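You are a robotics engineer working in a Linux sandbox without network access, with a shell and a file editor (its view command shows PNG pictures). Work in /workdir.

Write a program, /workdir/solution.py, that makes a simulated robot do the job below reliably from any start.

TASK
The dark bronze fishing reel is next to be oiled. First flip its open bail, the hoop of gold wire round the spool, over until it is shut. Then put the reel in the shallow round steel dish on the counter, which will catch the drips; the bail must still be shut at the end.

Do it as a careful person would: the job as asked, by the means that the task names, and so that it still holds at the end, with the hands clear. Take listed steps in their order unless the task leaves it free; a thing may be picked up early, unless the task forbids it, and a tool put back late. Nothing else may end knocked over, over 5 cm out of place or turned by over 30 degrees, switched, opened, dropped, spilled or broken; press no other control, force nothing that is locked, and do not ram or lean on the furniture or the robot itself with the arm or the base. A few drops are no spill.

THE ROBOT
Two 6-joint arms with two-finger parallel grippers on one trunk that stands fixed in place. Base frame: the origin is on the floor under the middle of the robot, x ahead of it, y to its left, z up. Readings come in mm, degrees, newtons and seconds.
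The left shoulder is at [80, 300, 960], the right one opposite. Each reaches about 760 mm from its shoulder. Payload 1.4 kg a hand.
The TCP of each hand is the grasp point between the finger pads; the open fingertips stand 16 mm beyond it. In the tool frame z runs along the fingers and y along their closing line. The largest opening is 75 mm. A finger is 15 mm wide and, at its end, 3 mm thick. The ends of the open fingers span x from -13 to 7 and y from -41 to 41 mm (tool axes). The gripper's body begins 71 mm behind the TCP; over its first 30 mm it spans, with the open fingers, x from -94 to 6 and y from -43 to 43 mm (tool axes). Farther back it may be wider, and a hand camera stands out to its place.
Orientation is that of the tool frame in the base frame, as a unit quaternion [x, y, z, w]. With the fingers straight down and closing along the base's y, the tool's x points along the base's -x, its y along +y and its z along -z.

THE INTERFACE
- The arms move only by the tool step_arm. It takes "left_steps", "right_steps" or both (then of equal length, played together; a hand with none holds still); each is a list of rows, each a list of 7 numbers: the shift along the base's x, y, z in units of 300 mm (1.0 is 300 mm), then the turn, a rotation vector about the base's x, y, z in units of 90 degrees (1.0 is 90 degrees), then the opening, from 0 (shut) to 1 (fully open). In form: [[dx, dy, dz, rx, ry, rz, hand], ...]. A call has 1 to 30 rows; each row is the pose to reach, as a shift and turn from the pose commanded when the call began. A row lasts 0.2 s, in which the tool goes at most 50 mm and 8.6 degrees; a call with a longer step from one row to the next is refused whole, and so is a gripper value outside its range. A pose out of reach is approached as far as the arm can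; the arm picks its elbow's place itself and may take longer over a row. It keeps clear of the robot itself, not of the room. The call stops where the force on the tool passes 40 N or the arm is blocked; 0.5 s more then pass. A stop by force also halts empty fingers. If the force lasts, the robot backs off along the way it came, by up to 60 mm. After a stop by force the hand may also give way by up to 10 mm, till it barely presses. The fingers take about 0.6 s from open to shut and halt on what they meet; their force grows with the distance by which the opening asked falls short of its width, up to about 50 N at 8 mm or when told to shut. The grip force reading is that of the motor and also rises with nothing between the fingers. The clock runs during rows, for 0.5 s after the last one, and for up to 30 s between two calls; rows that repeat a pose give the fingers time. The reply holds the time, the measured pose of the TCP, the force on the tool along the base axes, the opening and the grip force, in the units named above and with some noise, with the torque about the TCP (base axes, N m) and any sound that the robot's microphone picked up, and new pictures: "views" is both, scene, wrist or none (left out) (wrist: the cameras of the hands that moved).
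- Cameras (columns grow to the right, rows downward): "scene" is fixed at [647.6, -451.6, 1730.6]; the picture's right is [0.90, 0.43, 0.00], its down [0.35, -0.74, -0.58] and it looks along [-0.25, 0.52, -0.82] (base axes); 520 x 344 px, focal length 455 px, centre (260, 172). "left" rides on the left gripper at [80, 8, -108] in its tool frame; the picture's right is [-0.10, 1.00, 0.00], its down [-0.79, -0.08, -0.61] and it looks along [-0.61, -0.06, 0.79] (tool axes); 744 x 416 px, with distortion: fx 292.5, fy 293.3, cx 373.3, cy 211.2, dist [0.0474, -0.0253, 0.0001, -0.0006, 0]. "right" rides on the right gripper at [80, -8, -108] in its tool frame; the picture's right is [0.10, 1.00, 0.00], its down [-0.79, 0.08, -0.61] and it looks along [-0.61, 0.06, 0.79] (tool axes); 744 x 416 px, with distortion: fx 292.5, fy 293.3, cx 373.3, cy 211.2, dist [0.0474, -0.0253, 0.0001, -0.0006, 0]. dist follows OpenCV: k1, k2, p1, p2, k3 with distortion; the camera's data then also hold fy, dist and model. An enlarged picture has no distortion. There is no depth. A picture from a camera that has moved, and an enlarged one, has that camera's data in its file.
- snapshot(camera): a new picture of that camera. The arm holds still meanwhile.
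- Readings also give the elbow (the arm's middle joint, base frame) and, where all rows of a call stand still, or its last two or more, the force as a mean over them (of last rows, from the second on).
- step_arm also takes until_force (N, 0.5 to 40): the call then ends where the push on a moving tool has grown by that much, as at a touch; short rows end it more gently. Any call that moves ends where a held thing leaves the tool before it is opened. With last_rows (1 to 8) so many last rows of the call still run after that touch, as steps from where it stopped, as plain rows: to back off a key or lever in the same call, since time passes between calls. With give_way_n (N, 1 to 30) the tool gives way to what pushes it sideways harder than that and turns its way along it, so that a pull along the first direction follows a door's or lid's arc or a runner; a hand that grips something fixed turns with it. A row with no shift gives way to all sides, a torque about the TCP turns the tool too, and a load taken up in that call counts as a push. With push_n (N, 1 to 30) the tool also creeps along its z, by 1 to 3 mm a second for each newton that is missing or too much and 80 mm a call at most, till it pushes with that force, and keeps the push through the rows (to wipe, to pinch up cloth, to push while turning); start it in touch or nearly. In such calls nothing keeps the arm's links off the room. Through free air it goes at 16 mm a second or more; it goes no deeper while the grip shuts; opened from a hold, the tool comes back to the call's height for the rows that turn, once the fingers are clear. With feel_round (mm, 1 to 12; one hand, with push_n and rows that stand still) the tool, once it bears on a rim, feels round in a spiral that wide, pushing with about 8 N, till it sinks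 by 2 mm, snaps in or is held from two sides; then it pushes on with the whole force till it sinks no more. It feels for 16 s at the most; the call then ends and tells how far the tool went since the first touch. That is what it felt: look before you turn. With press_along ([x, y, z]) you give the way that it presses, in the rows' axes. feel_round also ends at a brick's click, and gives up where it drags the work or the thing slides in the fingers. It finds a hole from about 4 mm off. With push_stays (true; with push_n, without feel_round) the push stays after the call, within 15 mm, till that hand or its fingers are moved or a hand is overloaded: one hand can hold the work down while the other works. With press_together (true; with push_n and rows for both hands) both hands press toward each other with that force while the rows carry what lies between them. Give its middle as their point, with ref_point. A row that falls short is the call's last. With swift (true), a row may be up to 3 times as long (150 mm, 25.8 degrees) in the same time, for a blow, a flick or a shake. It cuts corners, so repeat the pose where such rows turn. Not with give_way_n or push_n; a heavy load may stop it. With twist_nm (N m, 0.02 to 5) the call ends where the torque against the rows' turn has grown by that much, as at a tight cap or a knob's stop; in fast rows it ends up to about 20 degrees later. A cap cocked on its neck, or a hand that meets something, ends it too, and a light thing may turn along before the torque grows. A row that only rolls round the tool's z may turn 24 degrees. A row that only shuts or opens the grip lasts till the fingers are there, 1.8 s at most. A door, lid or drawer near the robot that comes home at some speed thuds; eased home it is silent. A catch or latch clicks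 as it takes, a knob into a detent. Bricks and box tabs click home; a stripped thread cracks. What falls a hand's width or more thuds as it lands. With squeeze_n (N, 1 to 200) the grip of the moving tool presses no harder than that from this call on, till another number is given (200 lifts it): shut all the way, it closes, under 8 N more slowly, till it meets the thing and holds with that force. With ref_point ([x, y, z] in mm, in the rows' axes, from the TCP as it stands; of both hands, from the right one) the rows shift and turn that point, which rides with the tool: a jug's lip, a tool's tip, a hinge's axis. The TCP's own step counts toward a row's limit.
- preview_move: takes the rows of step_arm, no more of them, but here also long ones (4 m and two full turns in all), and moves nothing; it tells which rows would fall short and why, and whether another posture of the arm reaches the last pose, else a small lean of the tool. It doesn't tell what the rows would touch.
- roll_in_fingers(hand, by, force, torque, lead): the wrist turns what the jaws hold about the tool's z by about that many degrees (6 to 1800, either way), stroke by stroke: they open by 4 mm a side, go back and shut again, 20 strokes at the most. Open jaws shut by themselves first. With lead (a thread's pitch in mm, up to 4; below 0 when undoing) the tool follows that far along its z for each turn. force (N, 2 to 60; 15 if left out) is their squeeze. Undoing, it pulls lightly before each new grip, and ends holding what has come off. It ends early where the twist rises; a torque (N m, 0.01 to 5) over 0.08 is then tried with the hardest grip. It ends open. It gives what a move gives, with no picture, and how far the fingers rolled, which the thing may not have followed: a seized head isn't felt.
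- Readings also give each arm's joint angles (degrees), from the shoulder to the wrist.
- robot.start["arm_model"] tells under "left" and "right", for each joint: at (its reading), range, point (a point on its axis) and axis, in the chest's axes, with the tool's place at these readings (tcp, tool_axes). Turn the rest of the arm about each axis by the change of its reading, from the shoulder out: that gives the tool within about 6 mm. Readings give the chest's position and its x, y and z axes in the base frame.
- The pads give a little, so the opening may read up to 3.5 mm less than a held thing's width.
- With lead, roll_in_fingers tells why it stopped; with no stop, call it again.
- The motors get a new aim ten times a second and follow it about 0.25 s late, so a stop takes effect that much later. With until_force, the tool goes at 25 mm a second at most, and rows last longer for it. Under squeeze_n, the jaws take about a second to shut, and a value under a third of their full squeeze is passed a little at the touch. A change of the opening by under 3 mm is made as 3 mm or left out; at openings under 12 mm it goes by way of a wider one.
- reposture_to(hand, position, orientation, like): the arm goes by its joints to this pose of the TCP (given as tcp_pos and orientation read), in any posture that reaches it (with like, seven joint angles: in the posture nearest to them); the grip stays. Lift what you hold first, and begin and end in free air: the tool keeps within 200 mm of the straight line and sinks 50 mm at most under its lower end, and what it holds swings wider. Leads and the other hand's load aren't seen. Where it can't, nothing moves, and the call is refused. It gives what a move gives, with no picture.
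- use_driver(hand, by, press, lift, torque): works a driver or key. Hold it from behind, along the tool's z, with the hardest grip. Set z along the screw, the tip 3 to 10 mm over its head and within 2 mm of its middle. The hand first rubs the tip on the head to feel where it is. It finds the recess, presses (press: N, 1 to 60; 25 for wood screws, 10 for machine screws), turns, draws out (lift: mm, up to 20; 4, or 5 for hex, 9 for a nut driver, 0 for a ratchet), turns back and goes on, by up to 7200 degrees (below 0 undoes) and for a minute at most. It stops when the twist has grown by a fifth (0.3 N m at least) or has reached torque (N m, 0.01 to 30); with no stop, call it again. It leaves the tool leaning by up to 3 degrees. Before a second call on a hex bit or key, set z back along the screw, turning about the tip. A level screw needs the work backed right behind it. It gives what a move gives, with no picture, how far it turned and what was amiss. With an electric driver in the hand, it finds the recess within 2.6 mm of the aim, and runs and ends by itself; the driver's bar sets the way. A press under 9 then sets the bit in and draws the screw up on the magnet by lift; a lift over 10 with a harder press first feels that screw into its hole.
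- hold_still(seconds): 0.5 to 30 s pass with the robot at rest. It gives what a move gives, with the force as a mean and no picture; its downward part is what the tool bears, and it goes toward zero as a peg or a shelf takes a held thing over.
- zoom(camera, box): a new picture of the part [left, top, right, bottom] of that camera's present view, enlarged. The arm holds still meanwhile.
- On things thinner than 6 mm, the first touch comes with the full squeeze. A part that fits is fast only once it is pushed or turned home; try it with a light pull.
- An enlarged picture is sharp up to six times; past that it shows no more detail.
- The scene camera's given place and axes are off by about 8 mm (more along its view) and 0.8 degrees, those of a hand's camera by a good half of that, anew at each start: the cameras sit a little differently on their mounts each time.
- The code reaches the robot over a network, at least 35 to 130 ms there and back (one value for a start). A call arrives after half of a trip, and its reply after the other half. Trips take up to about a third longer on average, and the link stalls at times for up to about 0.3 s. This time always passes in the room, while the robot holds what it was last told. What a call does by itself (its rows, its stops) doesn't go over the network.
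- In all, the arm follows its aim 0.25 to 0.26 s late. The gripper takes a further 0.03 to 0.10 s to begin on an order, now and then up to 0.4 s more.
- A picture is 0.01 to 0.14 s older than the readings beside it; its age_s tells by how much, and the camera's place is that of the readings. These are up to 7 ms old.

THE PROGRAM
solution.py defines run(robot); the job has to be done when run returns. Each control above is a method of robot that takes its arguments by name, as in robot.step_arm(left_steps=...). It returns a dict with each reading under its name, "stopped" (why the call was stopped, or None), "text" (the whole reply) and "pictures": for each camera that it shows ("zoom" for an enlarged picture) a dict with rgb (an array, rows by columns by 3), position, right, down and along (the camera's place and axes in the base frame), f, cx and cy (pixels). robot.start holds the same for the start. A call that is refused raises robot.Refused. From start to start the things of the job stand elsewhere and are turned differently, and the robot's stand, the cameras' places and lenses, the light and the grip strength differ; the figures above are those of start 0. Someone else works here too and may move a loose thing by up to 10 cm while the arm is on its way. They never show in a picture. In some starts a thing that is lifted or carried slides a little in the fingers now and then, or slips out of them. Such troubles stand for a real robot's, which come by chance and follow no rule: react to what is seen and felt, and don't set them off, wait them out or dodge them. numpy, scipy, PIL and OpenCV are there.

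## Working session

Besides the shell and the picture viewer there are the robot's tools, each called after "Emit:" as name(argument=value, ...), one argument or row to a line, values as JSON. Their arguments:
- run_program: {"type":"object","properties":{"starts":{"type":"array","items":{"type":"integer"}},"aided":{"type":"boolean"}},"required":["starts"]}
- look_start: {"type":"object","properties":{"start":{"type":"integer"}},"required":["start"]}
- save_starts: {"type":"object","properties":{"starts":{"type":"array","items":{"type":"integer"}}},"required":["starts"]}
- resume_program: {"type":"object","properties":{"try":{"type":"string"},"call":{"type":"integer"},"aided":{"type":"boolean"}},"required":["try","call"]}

Start 0 reads:
t: 0.0
left_tcp_pos: [398.9, 299.6, 884.5]
left_orientation: [0.004, 1.0, 0.003, 0.004]
left_force: [0.4, 0.2, -0.6]
left_ft_torque: [-0.03, -0.01, -0.01]
left_opening: 75.0
left_gripper_force: 0.0
left_joint angles: [0.3, 26.8, 0.0, 93.2, 59.6, 90.4, -0.2]
left_elbow: [199.0, 298.9, 1196.1]
right_tcp_pos: [396.5, -300.9, 884.3]
right_orientation: [0.0, 1.0, 0.003, -0.002]
right_force: [-0.9, -0.5, 0.0]
right_ft_torque: [0.03, -0.01, 0.01]
right_opening: 75.0
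right_gripper_force: 0.0
right_joint angles: [-0.3, 26.8, 0.0, 93.3, 60.1, 89.7, -0.3]
right_elbow: [199.0, -301.0, 1196.0]
chest position: [0.2, -0.1, 959.9]
chest axes: [[1.0, 0.0, 0.0], [0.0, 1.0, 0.0], [0.0, 0.0, 1.0]]
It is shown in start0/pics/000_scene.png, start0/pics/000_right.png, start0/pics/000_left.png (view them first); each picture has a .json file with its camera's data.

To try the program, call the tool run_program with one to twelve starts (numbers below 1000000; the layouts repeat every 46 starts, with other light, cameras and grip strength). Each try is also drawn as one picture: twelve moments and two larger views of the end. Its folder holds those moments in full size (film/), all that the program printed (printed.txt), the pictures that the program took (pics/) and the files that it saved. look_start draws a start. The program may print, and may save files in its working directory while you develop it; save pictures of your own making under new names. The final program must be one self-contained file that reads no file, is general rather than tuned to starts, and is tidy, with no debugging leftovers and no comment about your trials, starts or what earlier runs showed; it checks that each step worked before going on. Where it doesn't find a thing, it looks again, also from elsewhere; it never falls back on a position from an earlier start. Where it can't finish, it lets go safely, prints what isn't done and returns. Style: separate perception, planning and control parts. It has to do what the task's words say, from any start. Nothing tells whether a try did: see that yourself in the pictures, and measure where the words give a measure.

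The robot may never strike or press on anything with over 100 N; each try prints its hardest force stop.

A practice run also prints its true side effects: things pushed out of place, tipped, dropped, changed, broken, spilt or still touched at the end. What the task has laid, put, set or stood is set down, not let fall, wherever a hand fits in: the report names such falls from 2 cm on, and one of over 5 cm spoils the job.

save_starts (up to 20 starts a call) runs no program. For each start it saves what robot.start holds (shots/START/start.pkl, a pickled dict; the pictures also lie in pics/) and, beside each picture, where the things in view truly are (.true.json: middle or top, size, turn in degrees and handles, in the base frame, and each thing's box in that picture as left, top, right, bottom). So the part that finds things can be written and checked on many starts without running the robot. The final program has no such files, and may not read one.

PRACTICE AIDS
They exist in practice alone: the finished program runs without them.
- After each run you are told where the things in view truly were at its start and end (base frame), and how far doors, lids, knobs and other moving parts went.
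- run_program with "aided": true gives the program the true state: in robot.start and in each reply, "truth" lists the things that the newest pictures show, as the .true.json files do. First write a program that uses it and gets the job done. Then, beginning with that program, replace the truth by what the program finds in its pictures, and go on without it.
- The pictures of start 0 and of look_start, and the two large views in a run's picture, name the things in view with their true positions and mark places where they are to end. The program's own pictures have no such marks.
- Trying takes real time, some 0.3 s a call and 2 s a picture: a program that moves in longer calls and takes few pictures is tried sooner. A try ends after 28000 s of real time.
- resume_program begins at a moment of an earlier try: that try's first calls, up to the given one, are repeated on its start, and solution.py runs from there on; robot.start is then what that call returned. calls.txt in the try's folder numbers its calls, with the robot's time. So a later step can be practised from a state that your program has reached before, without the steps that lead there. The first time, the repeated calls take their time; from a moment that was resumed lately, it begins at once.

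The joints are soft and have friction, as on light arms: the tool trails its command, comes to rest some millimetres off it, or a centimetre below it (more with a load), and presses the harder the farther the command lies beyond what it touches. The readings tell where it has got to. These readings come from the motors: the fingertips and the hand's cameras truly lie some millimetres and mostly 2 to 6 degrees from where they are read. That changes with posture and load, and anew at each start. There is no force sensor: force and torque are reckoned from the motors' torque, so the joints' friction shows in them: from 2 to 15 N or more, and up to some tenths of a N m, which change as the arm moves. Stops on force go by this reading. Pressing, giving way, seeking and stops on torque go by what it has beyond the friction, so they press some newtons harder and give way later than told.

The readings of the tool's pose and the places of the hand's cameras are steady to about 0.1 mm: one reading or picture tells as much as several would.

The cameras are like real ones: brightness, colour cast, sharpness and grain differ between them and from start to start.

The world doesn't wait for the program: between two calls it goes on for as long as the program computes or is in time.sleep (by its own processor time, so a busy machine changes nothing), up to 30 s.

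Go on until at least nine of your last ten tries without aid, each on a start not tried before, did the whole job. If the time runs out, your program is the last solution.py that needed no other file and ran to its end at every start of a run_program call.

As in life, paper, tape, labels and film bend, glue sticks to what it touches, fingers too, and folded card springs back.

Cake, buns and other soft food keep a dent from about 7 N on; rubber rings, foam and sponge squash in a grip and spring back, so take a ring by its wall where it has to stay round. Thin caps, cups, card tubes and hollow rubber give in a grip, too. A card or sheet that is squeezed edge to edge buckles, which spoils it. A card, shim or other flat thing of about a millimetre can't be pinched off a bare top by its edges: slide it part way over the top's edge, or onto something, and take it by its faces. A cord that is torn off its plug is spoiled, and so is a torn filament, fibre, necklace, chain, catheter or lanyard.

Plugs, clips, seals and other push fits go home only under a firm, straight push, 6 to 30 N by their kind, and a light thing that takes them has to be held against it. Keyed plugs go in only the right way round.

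```bash
cd /workdir; ls -laR . | head -50; for f in start0/pics/*.json; do echo $f; cat $f; echo; done; nproc; free -g; python3 -c "import sys; print(sys.version)"; pip list 2>/dev/null
```

```text
.:
total 16
drwxr-xr-x  4 agent agent 4096 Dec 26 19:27 .
drwxr-xr-x 22 root  root  4096 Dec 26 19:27 ..
drwxr-xr-x  2 agent agent 4096 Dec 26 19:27 pics
drwxr-xr-x  3 agent agent 4096 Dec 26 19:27 start0

./pics:
total 8
drwxr-xr-x 2 agent agent 4096 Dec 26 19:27 .
drwxr-xr-x 4 agent agent 4096 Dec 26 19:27 ..

./start0:
total 12
drwxr-xr-x 3 agent agent 4096 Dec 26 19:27 .
drwxr-xr-x 4 agent agent 4096 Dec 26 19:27 ..
drwxr-xr-x 2 agent agent 4096 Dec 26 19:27 pics

./start0/pics:
total 1176
drwxr-xr-x 2 agent agent   4096 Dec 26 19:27 .
drwxr-xr-x 3 agent agent   4096 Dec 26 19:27 ..
-rw-r--r-- 1 agent agent    275 Jan  1  1970 000_left.json
-rw-r--r-- 1 agent agent 417937 Jan  1  1970 000_left.png
-rw-r--r-- 1 agent agent    275 Jan  1  1970 000_right.json
-rw-r--r-- 1 agent agent 449901 Jan  1  1970 000_right.png
-rw-r--r-- 1 agent agent    195 Jan  1  1970 000_scene.json
-rw-r--r-- 1 agent agent 307379 Jan  1  1970 000_scene.png
start0/pics/000_left.json
{"position": [318.3, 307.6, 992.4], "right": [0.1083, 0.9941, 0.0084], "down": [0.7812, -0.0903, 0.6178], "along": [0.6149, -0.0604, -0.7863], "f": 292.5, "cx": 373.3, "cy": 211.2, "fy": 293.3, "dist": [0.0474, -0.0253, 0.0001, -0.0006, 0], "model": "radial", "age_s": 0.086}
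start0/pics/000_right.json
{"position": [316.7, -308.6, 991.8], "right": [-0.0967, 0.9953, 0.0057], "down": [0.7889, 0.0732, 0.6101], "along": [0.6068, 0.0634, -0.7923], "f": 292.5, "cx": 373.3, "cy": 211.2, "fy": 293.3, "dist": [0.0474, -0.0253, 0.0001, -0.0006, 0], "model": "radial", "age_s": 0.086}
start0/pics/000_scene.json
{"position": [647.6, -451.6, 1730.6], "right": [0.9038, 0.428, 0.0], "down": [0.3499, -0.7387, -0.5761], "along": [-0.2466, 0.5207, -0.8174], "f": 455.3, "cx": 260.0, "cy": 172.0, "age_s": 0.071}
2
               total        used        free      shared  buff/cache   available
Mem:               3           0           3           0           0           3
Swap:              0           0           0
3.13.15 (main, Aug  5 2026, 12:25:43) [GCC 15.3.0]
```

View /workdir/start0/pics/000_scene.png

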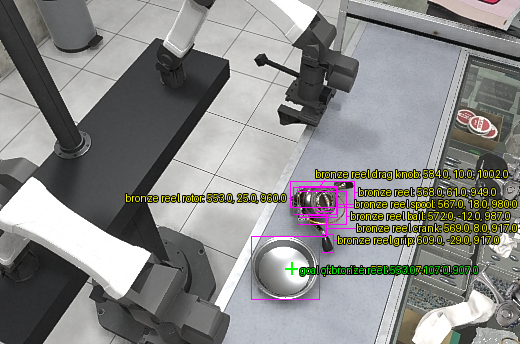

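View /workdir/start0/pics/000_right.png

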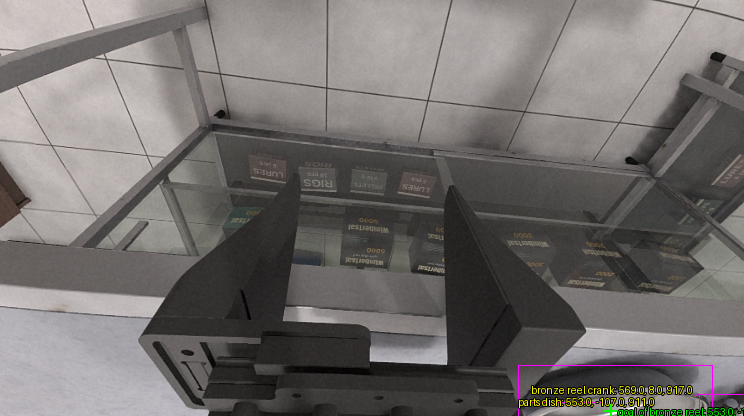

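View /workdir/start0/pics/000_left.png

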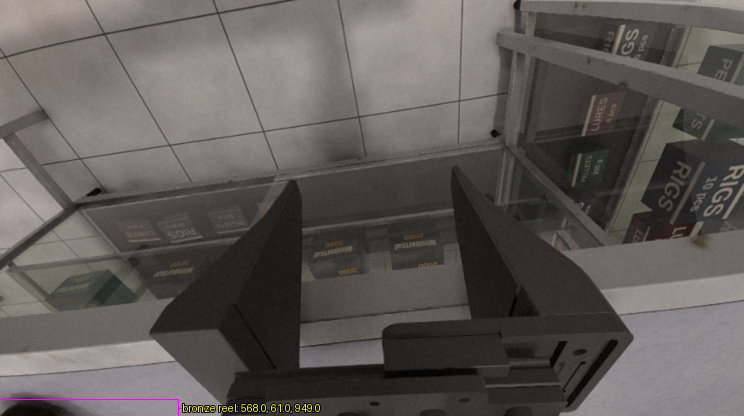

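Emit:
save_starts(
  starts=[0,1,2,3,4,5,6,7,8,9,10,11,12,13,14,15,16,17,18,19],
)

```text
shots/0: start.pkl, pics/000_scene.true.json, pics/000_right.true.json, pics/000_left.true.json
shots/1: start.pkl, pics/000_scene.true.json, pics/000_right.true.json, pics/000_left.true.json
shots/2: start.pkl, pics/000_scene.true.json, pics/000_right.true.json, pics/000_left.true.json
shots/3: start.pkl, pics/000_scene.true.json, pics/000_right.true.json, pics/000_left.true.json
shots/4: start.pkl, pics/000_scene.true.json, pics/000_right.true.json, pics/000_left.true.json
shots/5: start.pkl, pics/000_scene.true.json, pics/000_right.true.json, pics/000_left.true.json
shots/6: start.pkl, pics/000_scene.true.json, pics/000_right.true.json, pics/000_left.true.json
shots/7: start.pkl, pics/000_scene.true.json, pics/000_right.true.json, pics/000_left.true.json
shots/8: start.pkl, pics/000_scene.true.json, pics/000_right.true.json, pics/000_left.true.json
shots/9: start.pkl, pics/000_scene.true.json, pics/000_right.true.json, pics/000_left.true.json
shots/10: start.pkl, pics/000_scene.true.json, pics/000_right.true.json, pics/000_left.true.json
shots/11: start.pkl, pics/000_scene.true.json, pics/000_right.true.json, pics/000_left.true.json
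shots/12: start.pkl, pics/000_scene.true.json, pics/000_right.true.json, pics/000_left.true.json
shots/13: start.pkl, pics/000_scene.true.json, pics/000_right.true.json, pics/000_left.true.json
shots/14: start.pkl, pics/000_scene.true.json, pics/000_right.true.json, pics/000_left.true.json
shots/15: start.pkl, pics/000_scene.true.json, pics/000_right.true.json, pics/000_left.true.json
shots/16: start.pkl, pics/000_scene.true.json, pics/000_right.true.json, pics/000_left.true.json
shots/17: start.pkl, pics/000_scene.true.json, pics/000_right.true.json, pics/000_left.true.json
shots/18: start.pkl, pics/000_scene.true.json, pics/000_right.true.json, pics/000_left.true.json
shots/19: start.pkl, pics/000_scene.true.json, pics/000_right.true.json, pics/000_left.true.json
```

Emit:
look_start(
  start=1,
)

```text
t: 0.0
left_tcp_pos: [307.1, 302.4, 1033.0]
left_orientation: [-0.001, 1.0, 0.003, 0.004]
left_force: [-0.2, -0.3, 0.3]
left_ft_torque: [0.02, -0.01, -0.01]
left_opening: 75.0
left_gripper_force: 0.2
left_joint angles: [-0.3, 4.8, 0.0, 87.4, 87.4, 90.3, -0.3]
left_elbow: [102.1, 300.2, 1222.9]
right_tcp_pos: [237.1, -463.2, 1034.9]
right_orientation: [0.002, 1.0, -0.005, 0.001]
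right_force: [-0.4, 0.8, 0.2]
right_ft_torque: [-0.04, 0.03, -0.01]
right_opening: 75.0
right_gripper_force: 0.0
right_joint angles: [-36.2, 1.3, 0.0, 90.7, 87.5, 90.4, -36.0]
right_elbow: [81.0, -314.9, 1224.0]
chest position: [0.1, -0.1, 960.1]
chest axes: [[1.0, 0.0, 0.0], [0.0, 1.0, 0.0], [0.0, 0.0, 1.0]]
pictures: runs/002_start1/pics/000_scene.png, runs/002_start1/pics/000_right.png, runs/002_start1/pics/000_left.png
```

Emit:
save_starts(
  starts=[20,21,22,23,24,25,26,27,28,29,30,31,32,33,34,35,36,37,38,39],
)

```text
shots/20: start.pkl, pics/000_scene.true.json, pics/000_right.true.json, pics/000_left.true.json
shots/21: start.pkl, pics/000_scene.true.json, pics/000_right.true.json, pics/000_left.true.json
shots/22: start.pkl, pics/000_scene.true.json, pics/000_right.true.json, pics/000_left.true.json
shots/23: start.pkl, pics/000_scene.true.json, pics/000_right.true.json, pics/000_left.true.json
shots/24: start.pkl, pics/000_scene.true.json, pics/000_right.true.json, pics/000_left.true.json
shots/25: start.pkl, pics/000_scene.true.json, pics/000_right.true.json, pics/000_left.true.json
shots/26: start.pkl, pics/000_scene.true.json, pics/000_right.true.json, pics/000_left.true.json
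shots/27: start.pkl, pics/000_scene.true.json, pics/000_right.true.json, pics/000_left.true.json
shots/28: start.pkl, pics/000_scene.true.json, pics/000_right.true.json, pics/000_left.true.json
shots/29: start.pkl, pics/000_scene.true.json, pics/000_right.true.json, pics/000_left.true.json
shots/30: start.pkl, pics/000_scene.true.json, pics/000_right.true.json, pics/000_left.true.json
shots/31: start.pkl, pics/000_scene.true.json, pics/000_right.true.json, pics/000_left.true.json
shots/32: start.pkl, pics/000_scene.true.json, pics/000_right.true.json, pics/000_left.true.json
shots/33: start.pkl, pics/000_scene.true.json, pics/000_right.true.json, pics/000_left.true.json
shots/34: start.pkl, pics/000_scene.true.json, pics/000_right.true.json, pics/000_left.true.json
shots/35: start.pkl, pics/000_scene.true.json, pics/000_right.true.json, pics/000_left.true.json
shots/36: start.pkl, pics/000_scene.true.json, pics/000_right.true.json, pics/000_left.true.json
shots/37: start.pkl, pics/000_scene.true.json, pics/000_right.true.json, pics/000_left.true.json
shots/38: start.pkl, pics/000_scene.true.json, pics/000_right.true.json, pics/000_left.true.json
shots/39: start.pkl, pics/000_scene.true.json, pics/000_right.true.json, pics/000_left.true.json
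```

Emit:
save_starts(
  starts=[40,41,42,43,44,45,46,47],
)

```text
shots/40: start.pkl, pics/000_scene.true.json, pics/000_right.true.json, pics/000_left.true.json
shots/41: start.pkl, pics/000_scene.true.json, pics/000_right.true.json, pics/000_left.true.json
shots/42: start.pkl, pics/000_scene.true.json, pics/000_right.true.json, pics/000_left.true.json
shots/43: start.pkl, pics/000_scene.true.json, pics/000_right.true.json, pics/000_left.true.json
shots/44: start.pkl, pics/000_scene.true.json, pics/000_right.true.json, pics/000_left.true.json
shots/45: start.pkl, pics/000_scene.true.json, pics/000_right.true.json, pics/000_left.true.json
shots/46: start.pkl, pics/000_scene.true.json, pics/000_right.true.json, pics/000_left.true.json
shots/47: start.pkl, pics/000_scene.true.json, pics/000_right.true.json, pics/000_left.true.json
```

```bash
cd /workdir; mkdir -p dev viz; cat > dev/mont.py <<'E'
import pickle, json, numpy as np, cv2
for p in range(4):
    tiles=[]
    for s in range(p*12,p*12+12):
        d=pickle.load(open(f'shots/{s}/start.pkl','rb'))
        im=d['pictures']['scene']['rgb'][:,:,::-1].copy()
        cv2.putText(im,str(s),(5,20),0,0.7,(0,0,255),2)
        tiles.append(im)
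    cv2.imwrite(f'viz/m{p}.png',np.vstack([np.hstack(tiles[i*3:i*3+3]) for i in range(4)]))
for s in range(48):
    d=pickle.load(open(f'shots/{s}/start.pkl','rb'))
    t=json.load(open(f'shots/{s}/pics/000_scene.true.json'))['things']
    T={x['name']:x for x in t}
    g=lambda n,k:T.get(n,{}).get(k)
    print(s,'L',np.round(d['left_tcp_pos']),'R',np.round(d['right_tcp_pos']),'reel',g('bronze reel','centre'),g('bronze reel','yaw'),g('bronze reel','tilt'),'dish',g('parts dish','centre'),g('parts dish','size'),'bail',g('bronze reel bail','now'),'rot',g('bronze reel rotor','now'),g('bronze reel rotor','axis'),[n for n in T if 'bronze' not in n and n!='parts dish'])
E
python3 dev/mont.py
```

```text
0 L [399. 300. 884.] R [ 396. -301.  884.] reel [568.0, 61.0, 949.0] 137.0 40 dish [553.0, -107.0, 911.0] [124.0, 121.0, 23.0] bail 118.0 rot -1.8 [-0.57, 0.28, -0.77] []
1 L [ 307.  302. 1033.] R [ 237. -463. 1035.] reel [588.0, 134.0, 949.0] -138.0 40 dish [561.0, -121.0, 911.0] [124.0, 121.0, 23.0] bail 118.0 rot -1.8 [-0.33, -0.54, -0.77] []
2 L [ 311.  301. 1033.] R [ 238. -461. 1034.] reel [475.0, 67.0, 949.0] 78.0 40 dish [396.0, -280.0, 911.0] [124.0, 121.0, 23.0] bail 118.0 rot -1.8 [-0.05, 0.63, -0.77] []
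3 L [ 305.  300. 1032.] R [ 242. -466. 1034.] reel [499.0, 7.0, 949.0] 100.0 40 dish [412.0, -173.0, 911.0] [124.0, 121.0, 23.0] bail 118.0 rot 0.7 [-0.28, 0.57, -0.77] []
4 L [304. 301. 889.] R [ 307. -302.  885.] reel [441.0, 123.0, 949.0] -82.0 40 dish [475.0, -256.0, 911.0] [124.0, 121.0, 23.0] bail 118.0 rot -1.9 [0.27, -0.58, -0.77] []
5 L [306. 300. 885.] R [ 305. -301.  884.] reel [565.0, 257.0, 949.0] -177.0 40 dish [497.0, -113.0, 911.0] [124.0, 121.0, 23.0] bail 118.0 rot -2.8 [-0.6, -0.21, -0.77] []
6 L [ 306.  302. 1033.] R [ 236. -463. 1035.] reel [496.0, 137.0, 949.0] -24.0 40 dish [518.0, -303.0, 911.0] [124.0, 121.0, 23.0] bail 118.0 rot -1.7 [0.63, -0.09, -0.77] []
7 L [ 303.  302. 1032.] R [ 235. -461. 1034.] reel [556.0, 209.0, 949.0] -164.0 40 dish [434.0, -278.0, 911.0] [124.0, 121.0, 23.0] bail 118.0 rot -1.8 [-0.54, -0.34, -0.77] []
8 L [ 305.  298. 1033.] R [ 237. -461. 1034.] reel [562.0, -52.0, 949.0] 29.0 40 dish [538.0, -252.0, 911.0] [124.0, 121.0, 23.0] bail 118.0 rot -2.0 [0.45, 0.45, -0.77] []
9 L [ 306.  300. 1033.] R [ 237. -464. 1035.] reel [566.0, 173.0, 949.0] -91.0 40 dish [566.0, -157.0, 911.0] [124.0, 121.0, 23.0] bail 118.0 rot -2.8 [0.17, -0.61, -0.77] []
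10 L [306. 298. 885.] R [ 397. -300.  884.] reel [532.0, 227.0, 949.0] -101.0 40 dish [627.0, -161.0, 911.0] [124.0, 121.0, 23.0] bail 118.0 rot -2.8 [0.06, -0.63, -0.77] []
11 L [ 306.  300. 1033.] R [ 237. -463. 1035.] reel [496.0, 2.0, 949.0] -69.0 40 dish [453.0, -157.0, 911.0] [124.0, 121.0, 23.0] bail 118.0 rot -1.7 [0.38, -0.51, -0.77] []
12 L [ 306.  301. 1032.] R [ 238. -462. 1034.] reel [590.0, 157.0, 949.0] -166.0 40 dish [517.0, -227.0, 911.0] [124.0, 121.0, 23.0] bail 118.0 rot -1.8 [-0.55, -0.33, -0.77] []
13 L [397. 299. 885.] R [ 396. -303.  884.] reel [636.0, 242.0, 949.0] -161.0 40 dish [529.0, -146.0, 911.0] [124.0, 121.0, 23.0] bail 118.0 rot -1.8 [-0.52, -0.37, -0.77] []
14 L [ 307.  300. 1032.] R [ 237. -463. 1034.] reel [587.0, 34.0, 949.0] 22.0 40 dish [435.0, -59.0, 911.0] [124.0, 121.0, 23.0] bail 118.0 rot -2.7 [0.5, 0.4, -0.77] []
15 L [308. 300. 885.] R [ 307. -302.  884.] reel [594.0, 126.0, 949.0] 84.0 40 dish [518.0, -113.0, 911.0] [124.0, 121.0, 23.0] bail 118.0 rot -2.8 [-0.12, 0.63, -0.77] []
16 L [ 306.  302. 1033.] R [ 238. -462. 1034.] reel [618.0, 53.0, 949.0] 161.0 40 dish [557.0, -179.0, 911.0] [124.0, 121.0, 23.0] bail 118.0 rot -2.8 [-0.64, 0.03, -0.77] []
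17 L [ 306.  300. 1032.] R [ 237. -461. 1034.] reel [511.0, 56.0, 949.0] -118.0 40 dish [527.0, -231.0, 911.0] [124.0, 121.0, 23.0] bail 118.0 rot -1.8 [-0.13, -0.62, -0.77] []
18 L [308. 303. 885.] R [ 306. -300.  884.] reel [496.0, 100.0, 949.0] -157.0 40 dish [477.0, -157.0, 911.0] [124.0, 121.0, 23.0] bail 118.0 rot -2.7 [-0.49, -0.4, -0.77] []
19 L [ 306.  299. 1033.] R [ 237. -463. 1035.] reel [497.0, 165.0, 949.0] -156.0 40 dish [565.0, -41.0, 911.0] [124.0, 121.0, 23.0] bail 118.0 rot -2.0 [-0.49, -0.41, -0.77] []
20 L [398. 303. 886.] R [ 394. -300.  885.] reel [690.0, 164.0, 949.0] 73.0 40 dish [581.0, -216.0, 911.0] [124.0, 121.0, 23.0] bail 118.0 rot -1.7 [0.0, 0.64, -0.77] []
21 L [ 307.  301. 1033.] R [ 237. -461. 1034.] reel [633.0, 235.0, 949.0] 169.0 40 dish [524.0, -103.0, 911.0] [124.0, 121.0, 23.0] bail 118.0 rot -2.4 [-0.63, -0.06, -0.77] []
22 L [401. 297. 894.] R [ 397. -302.  884.] reel [685.0, 136.0, 949.0] 123.0 40 dish [637.0, -170.0, 911.0] [124.0, 121.0, 23.0] bail 118.0 rot -1.9 [-0.48, 0.42, -0.77] []
23 L [398. 302. 890.] R [ 398. -303.  888.] reel [742.0, 126.0, 949.0] -150.0 40 dish [538.0, -22.0, 911.0] [124.0, 121.0, 23.0] bail 118.0 rot -1.1 [-0.44, -0.46, -0.77] []
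24 L [ 306.  300. 1033.] R [ 238. -461. 1034.] reel [513.0, 232.0, 949.0] -156.0 40 dish [460.0, -247.0, 911.0] [124.0, 121.0, 23.0] bail 118.0 rot -1.7 [-0.49, -0.41, -0.77] []
25 L [396. 300. 886.] R [ 397. -300.  885.] reel [610.0, 175.0, 949.0] -143.0 40 dish [593.0, -136.0, 911.0] [124.0, 121.0, 23.0] bail 118.0 rot -2.8 [-0.38, -0.51, -0.77] []
26 L [ 305.  303. 1033.] R [ 239. -465. 1035.] reel [632.0, 189.0, 949.0] 143.0 40 dish [530.0, -162.0, 911.0] [124.0, 121.0, 23.0] bail 118.0 rot -2.8 [-0.6, 0.22, -0.77] []
27 L [397. 300. 885.] R [ 398. -299.  884.] reel [709.0, 202.0, 949.0] 124.0 40 dish [676.0, -205.0, 911.0] [124.0, 121.0, 23.0] bail 118.0 rot -1.7 [-0.49, 0.4, -0.77] []
28 L [ 315.  300. 1033.] R [ 238. -462. 1034.] reel [489.0, -6.0, 949.0] 32.0 40 dish [506.0, -229.0, 911.0] [124.0, 121.0, 23.0] bail 118.0 rot -1.7 [0.42, 0.47, -0.77] []
29 L [ 306.  300. 1031.] R [ 246. -469. 1033.] reel [544.0, 183.0, 949.0] -116.0 40 dish [407.0, -186.0, 911.0] [124.0, 121.0, 23.0] bail 118.0 rot -0.7 [-0.11, -0.63, -0.77] []
30 L [398. 301. 886.] R [ 398. -301.  884.] reel [561.0, 125.0, 949.0] -4.0 40 dish [535.0, -68.0, 911.0] [124.0, 121.0, 23.0] bail 118.0 rot -1.7 [0.62, 0.14, -0.77] []
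31 L [ 305.  303. 1033.] R [ 237. -463. 1035.] reel [572.0, 49.0, 949.0] -140.0 40 dish [576.0, -201.0, 911.0] [124.0, 121.0, 23.0] bail 118.0 rot -1.4 [-0.35, -0.53, -0.77] []
32 L [308. 300. 885.] R [ 307. -299.  885.] reel [617.0, 150.0, 949.0] 114.0 40 dish [530.0, 30.0, 911.0] [124.0, 121.0, 23.0] bail 118.0 rot -2.8 [-0.41, 0.49, -0.77] []
33 L [ 305.  302. 1033.] R [ 237. -463. 1035.] reel [568.0, 86.0, 949.0] 73.0 40 dish [486.0, -120.0, 911.0] [124.0, 121.0, 23.0] bail 118.0 rot -2.8 [0.01, 0.64, -0.77] []
34 L [ 305.  300. 1033.] R [ 238. -462. 1034.] reel [575.0, -1.0, 949.0] 55.0 40 dish [504.0, -324.0, 911.0] [124.0, 121.0, 23.0] bail 118.0 rot -1.7 [0.21, 0.6, -0.77] []
35 L [ 306.  300. 1033.] R [ 237. -461. 1034.] reel [657.0, 237.0, 949.0] 136.0 40 dish [398.0, -127.0, 911.0] [124.0, 121.0, 23.0] bail 118.0 rot -2.8 [-0.56, 0.29, -0.77] []
36 L [304. 299. 888.] R [ 306. -303.  884.] reel [518.0, 35.0, 949.0] -105.0 40 dish [501.0, -190.0, 911.0] [124.0, 121.0, 23.0] bail 118.0 rot -1.7 [0.01, -0.64, -0.77] []
37 L [398. 302. 886.] R [ 399. -303.  885.] reel [680.0, 197.0, 949.0] 117.0 40 dish [701.0, -225.0, 911.0] [124.0, 121.0, 23.0] bail 118.0 rot -1.7 [-0.44, 0.46, -0.77] []
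38 L [ 305.  300. 1034.] R [ 239. -462. 1035.] reel [611.0, -11.0, 949.0] 68.0 40 dish [480.0, -188.0, 911.0] [124.0, 121.0, 23.0] bail 118.0 rot -1.8 [0.06, 0.63, -0.77] []
39 L [ 306.  299. 1033.] R [ 236. -459. 1034.] reel [512.0, 91.0, 949.0] -70.0 40 dish [481.0, -72.0, 911.0] [124.0, 121.0, 23.0] bail 118.0 rot -2.8 [0.38, -0.51, -0.77] []
40 L [ 305.  299. 1033.] R [ 237. -463. 1035.] reel [445.0, 91.0, 949.0] 23.0 40 dish [565.0, -145.0, 911.0] [124.0, 121.0, 23.0] bail 118.0 rot -1.7 [0.49, 0.41, -0.77] []
41 L [ 303.  300. 1032.] R [ 237. -464. 1035.] reel [464.0, 211.0, 949.0] -166.0 40 dish [505.0, -103.0, 911.0] [124.0, 121.0, 23.0] bail 118.0 rot -1.8 [-0.55, -0.32, -0.77] []
42 L [398. 303. 885.] R [ 396. -301.  884.] reel [556.0, 167.0, 949.0] -45.0 40 dish [724.0, -81.0, 911.0] [124.0, 121.0, 23.0] bail 118.0 rot -2.8 [0.56, -0.3, -0.77] []
43 L [307. 301. 884.] R [ 307. -300.  884.] reel [526.0, 87.0, 949.0] -155.0 40 dish [436.0, -127.0, 911.0] [124.0, 121.0, 23.0] bail 118.0 rot -2.8 [-0.48, -0.42, -0.77] []
44 L [ 299.  245. 1034.] R [ 238. -461. 1034.] reel [666.0, 140.0, 949.0] 127.0 40 dish [554.0, -44.0, 911.0] [124.0, 121.0, 23.0] bail 118.0 rot -2.8 [-0.51, 0.38, -0.77] []
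45 L [394. 298. 891.] R [ 397. -299.  884.] reel [658.0, 158.0, 949.0] 63.0 40 dish [696.0, -87.0, 911.0] [124.0, 121.0, 23.0] bail 118.0 rot -1.7 [0.12, 0.63, -0.77] []
46 L [399. 300. 885.] R [ 396. -300.  884.] reel [568.0, 61.0, 949.0] 137.0 40 dish [553.0, -107.0, 911.0] [124.0, 121.0, 23.0] bail 118.0 rot -1.8 [-0.57, 0.28, -0.77] []
47 L [ 307.  300. 1033.] R [ 238. -462. 1034.] reel [588.0, 134.0, 949.0] -138.0 40 dish [561.0, -121.0, 911.0] [124.0, 121.0, 23.0] bail 118.0 rot -1.8 [-0.33, -0.54, -0.77] []
```

View /workdir/viz/m0.png

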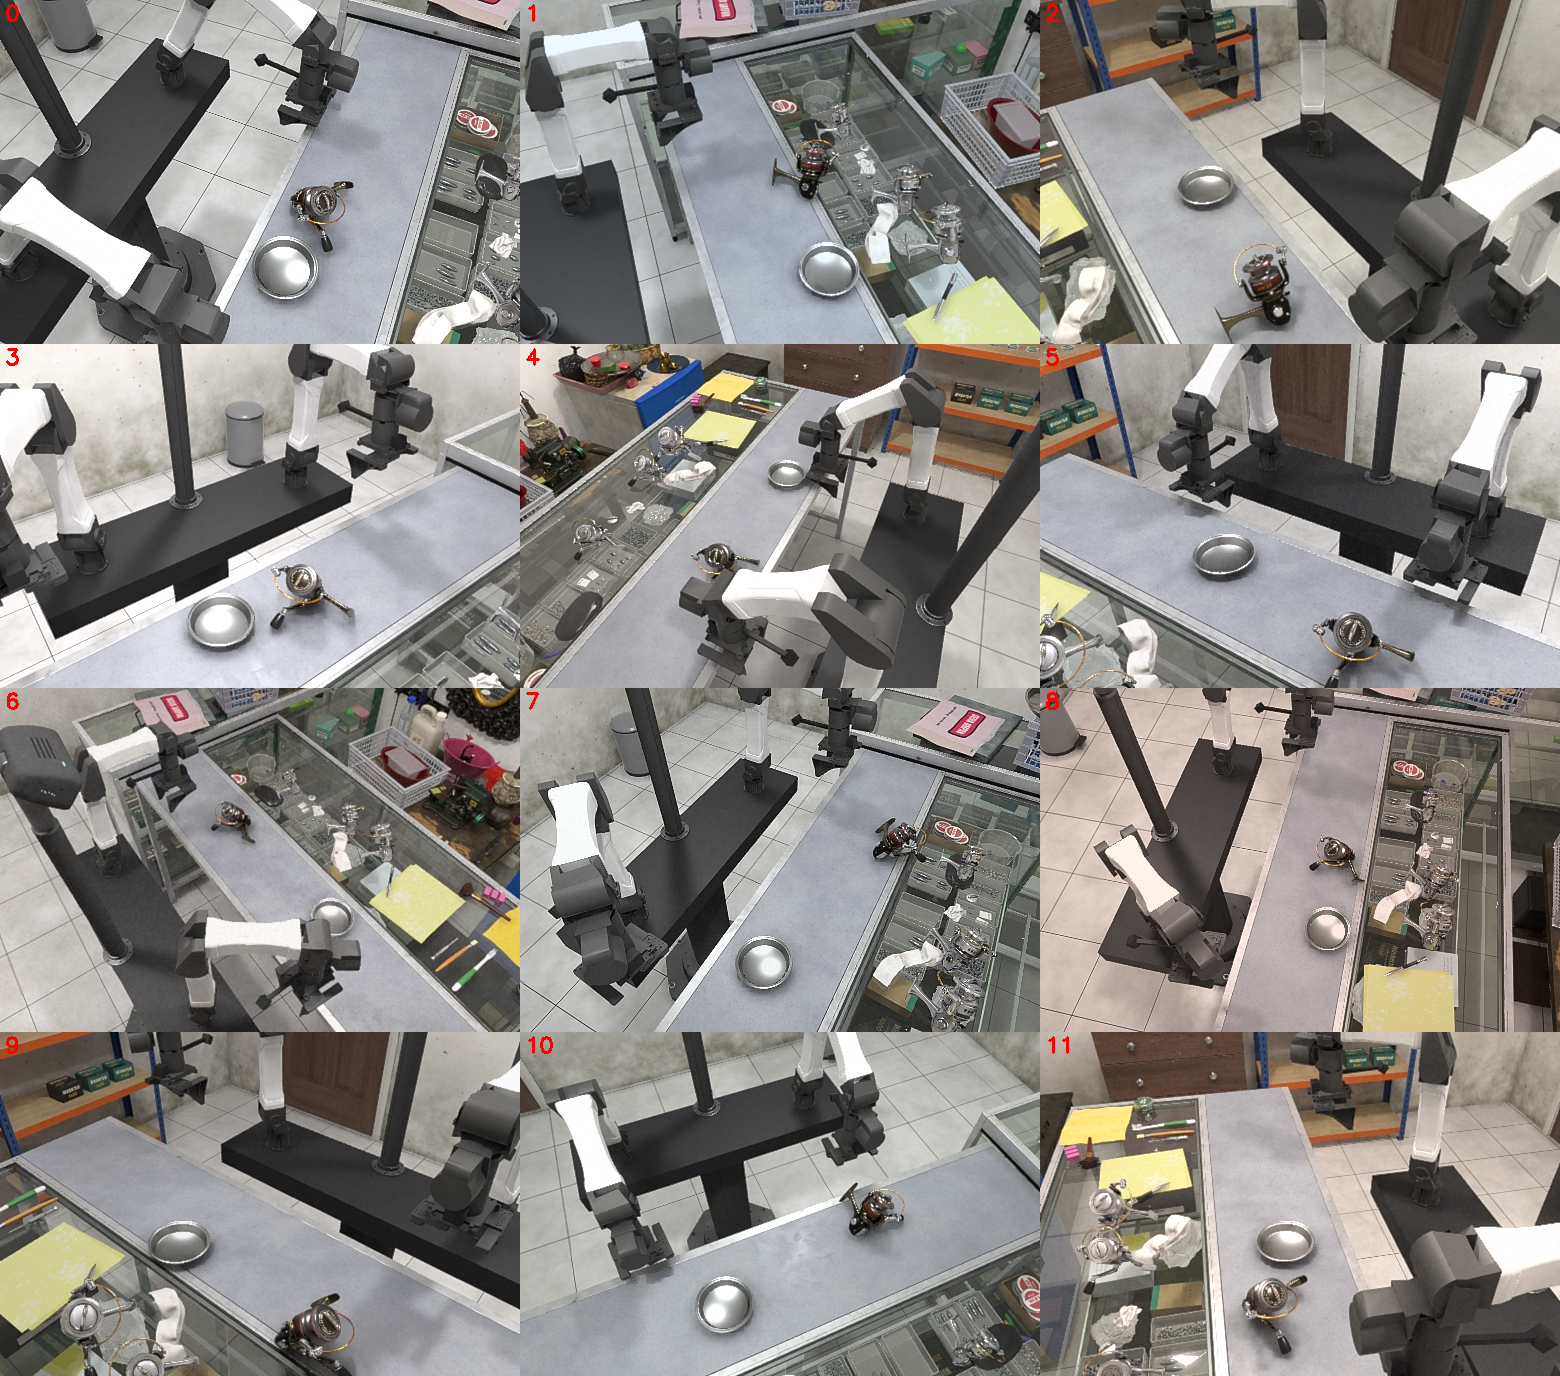

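View /workdir/viz/m1.png

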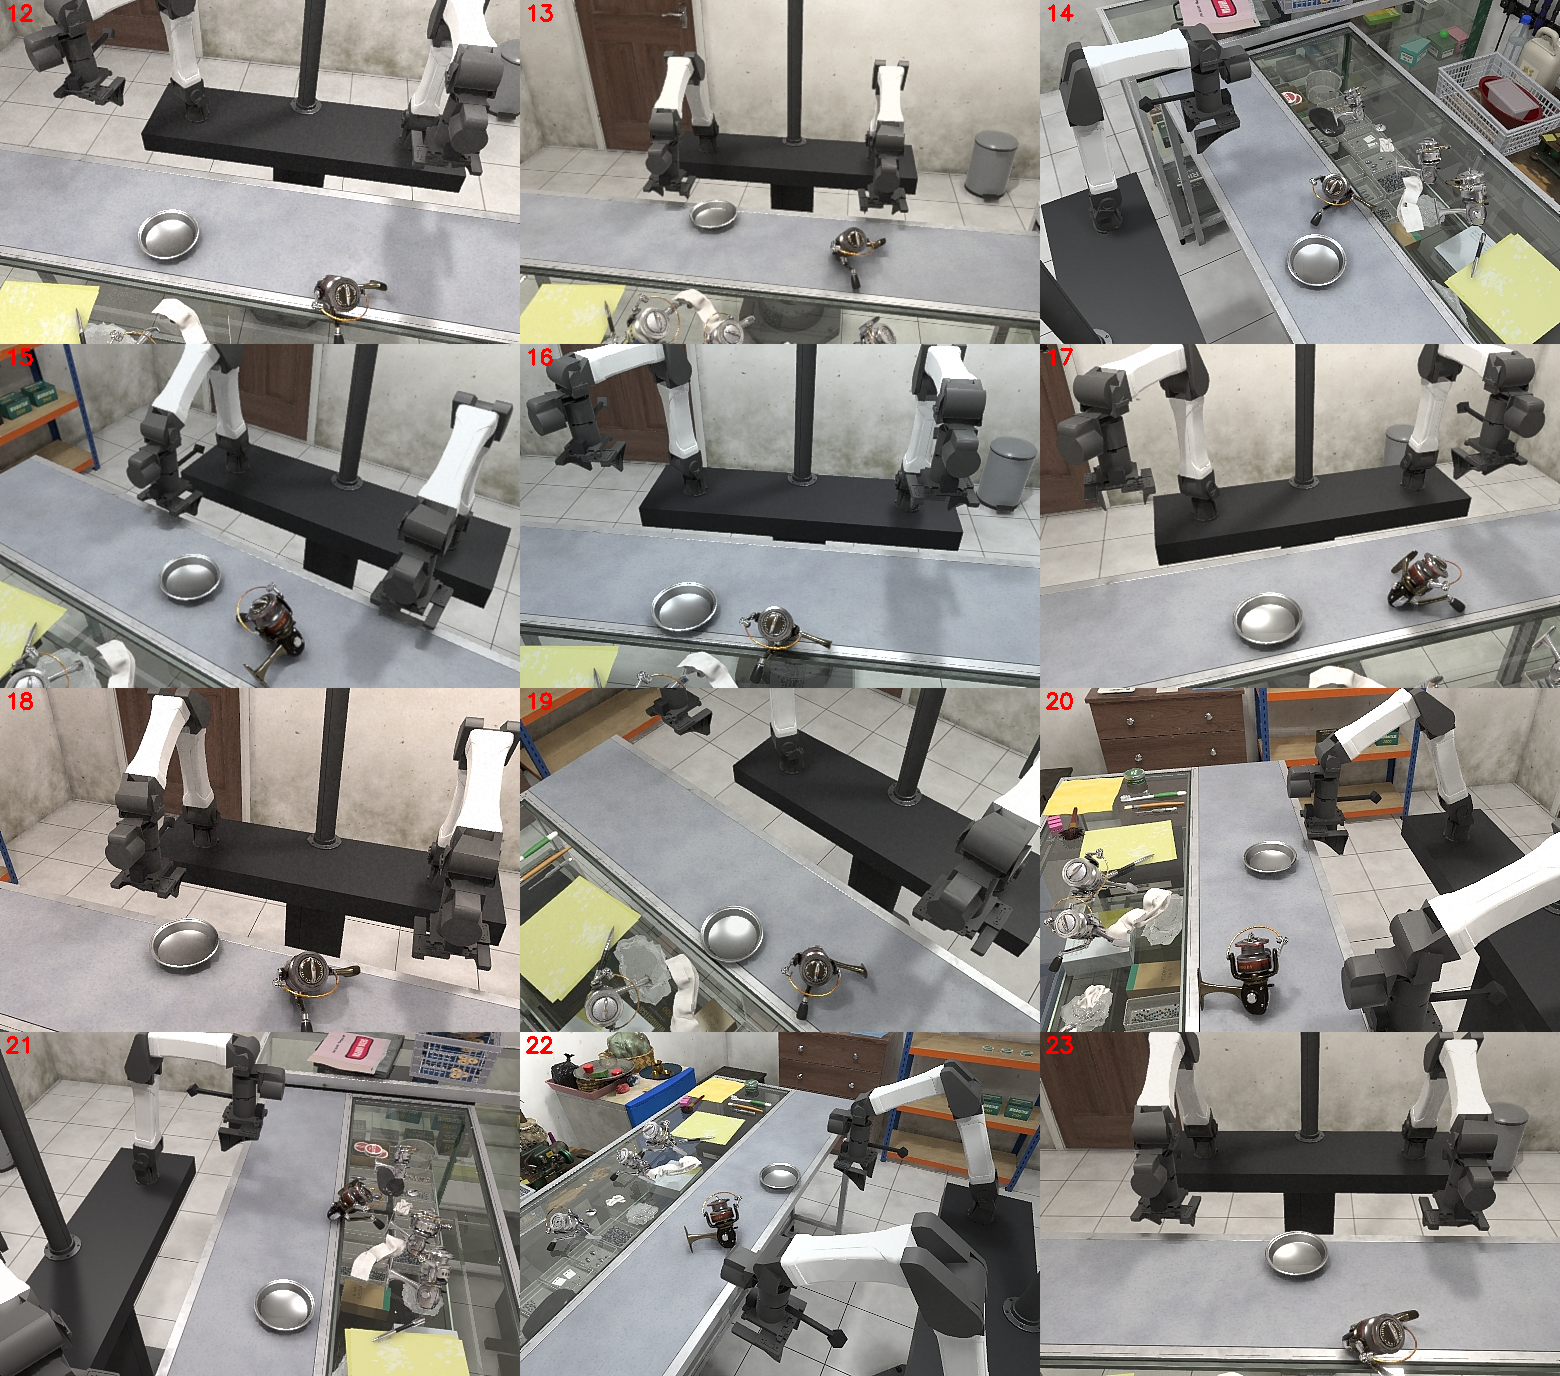

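```bash
cd /workdir; cat > solution.py <<'E'
import numpy as np, pickle
def proj(p,X):
    d=np.array(X)-p['position']
    z=d@p['along']
    return p['cx']+p['f']*(d@p['right'])/z, p['cy']+p['f']*(d@p['down'])/z
def run(robot):
    s=robot.start
    print(s['truth'])
    T={t['name']:t for t in s['truth']} if isinstance(s['truth'],list) else s['truth']
    c=T['bronze reel spool']['centre']
    u,v=proj(s['pictures']['scene'],np.array(c)+[0,0,-25])
    r=robot.zoom(camera='scene',box=[int(u-55),int(v-50),int(u+55),int(v+50)])
    print(r['text']); print({k:(v.shape if k=='rgb' else v) for k,v in r['pictures']['zoom'].items()})
E
```

```text
(no output)
```

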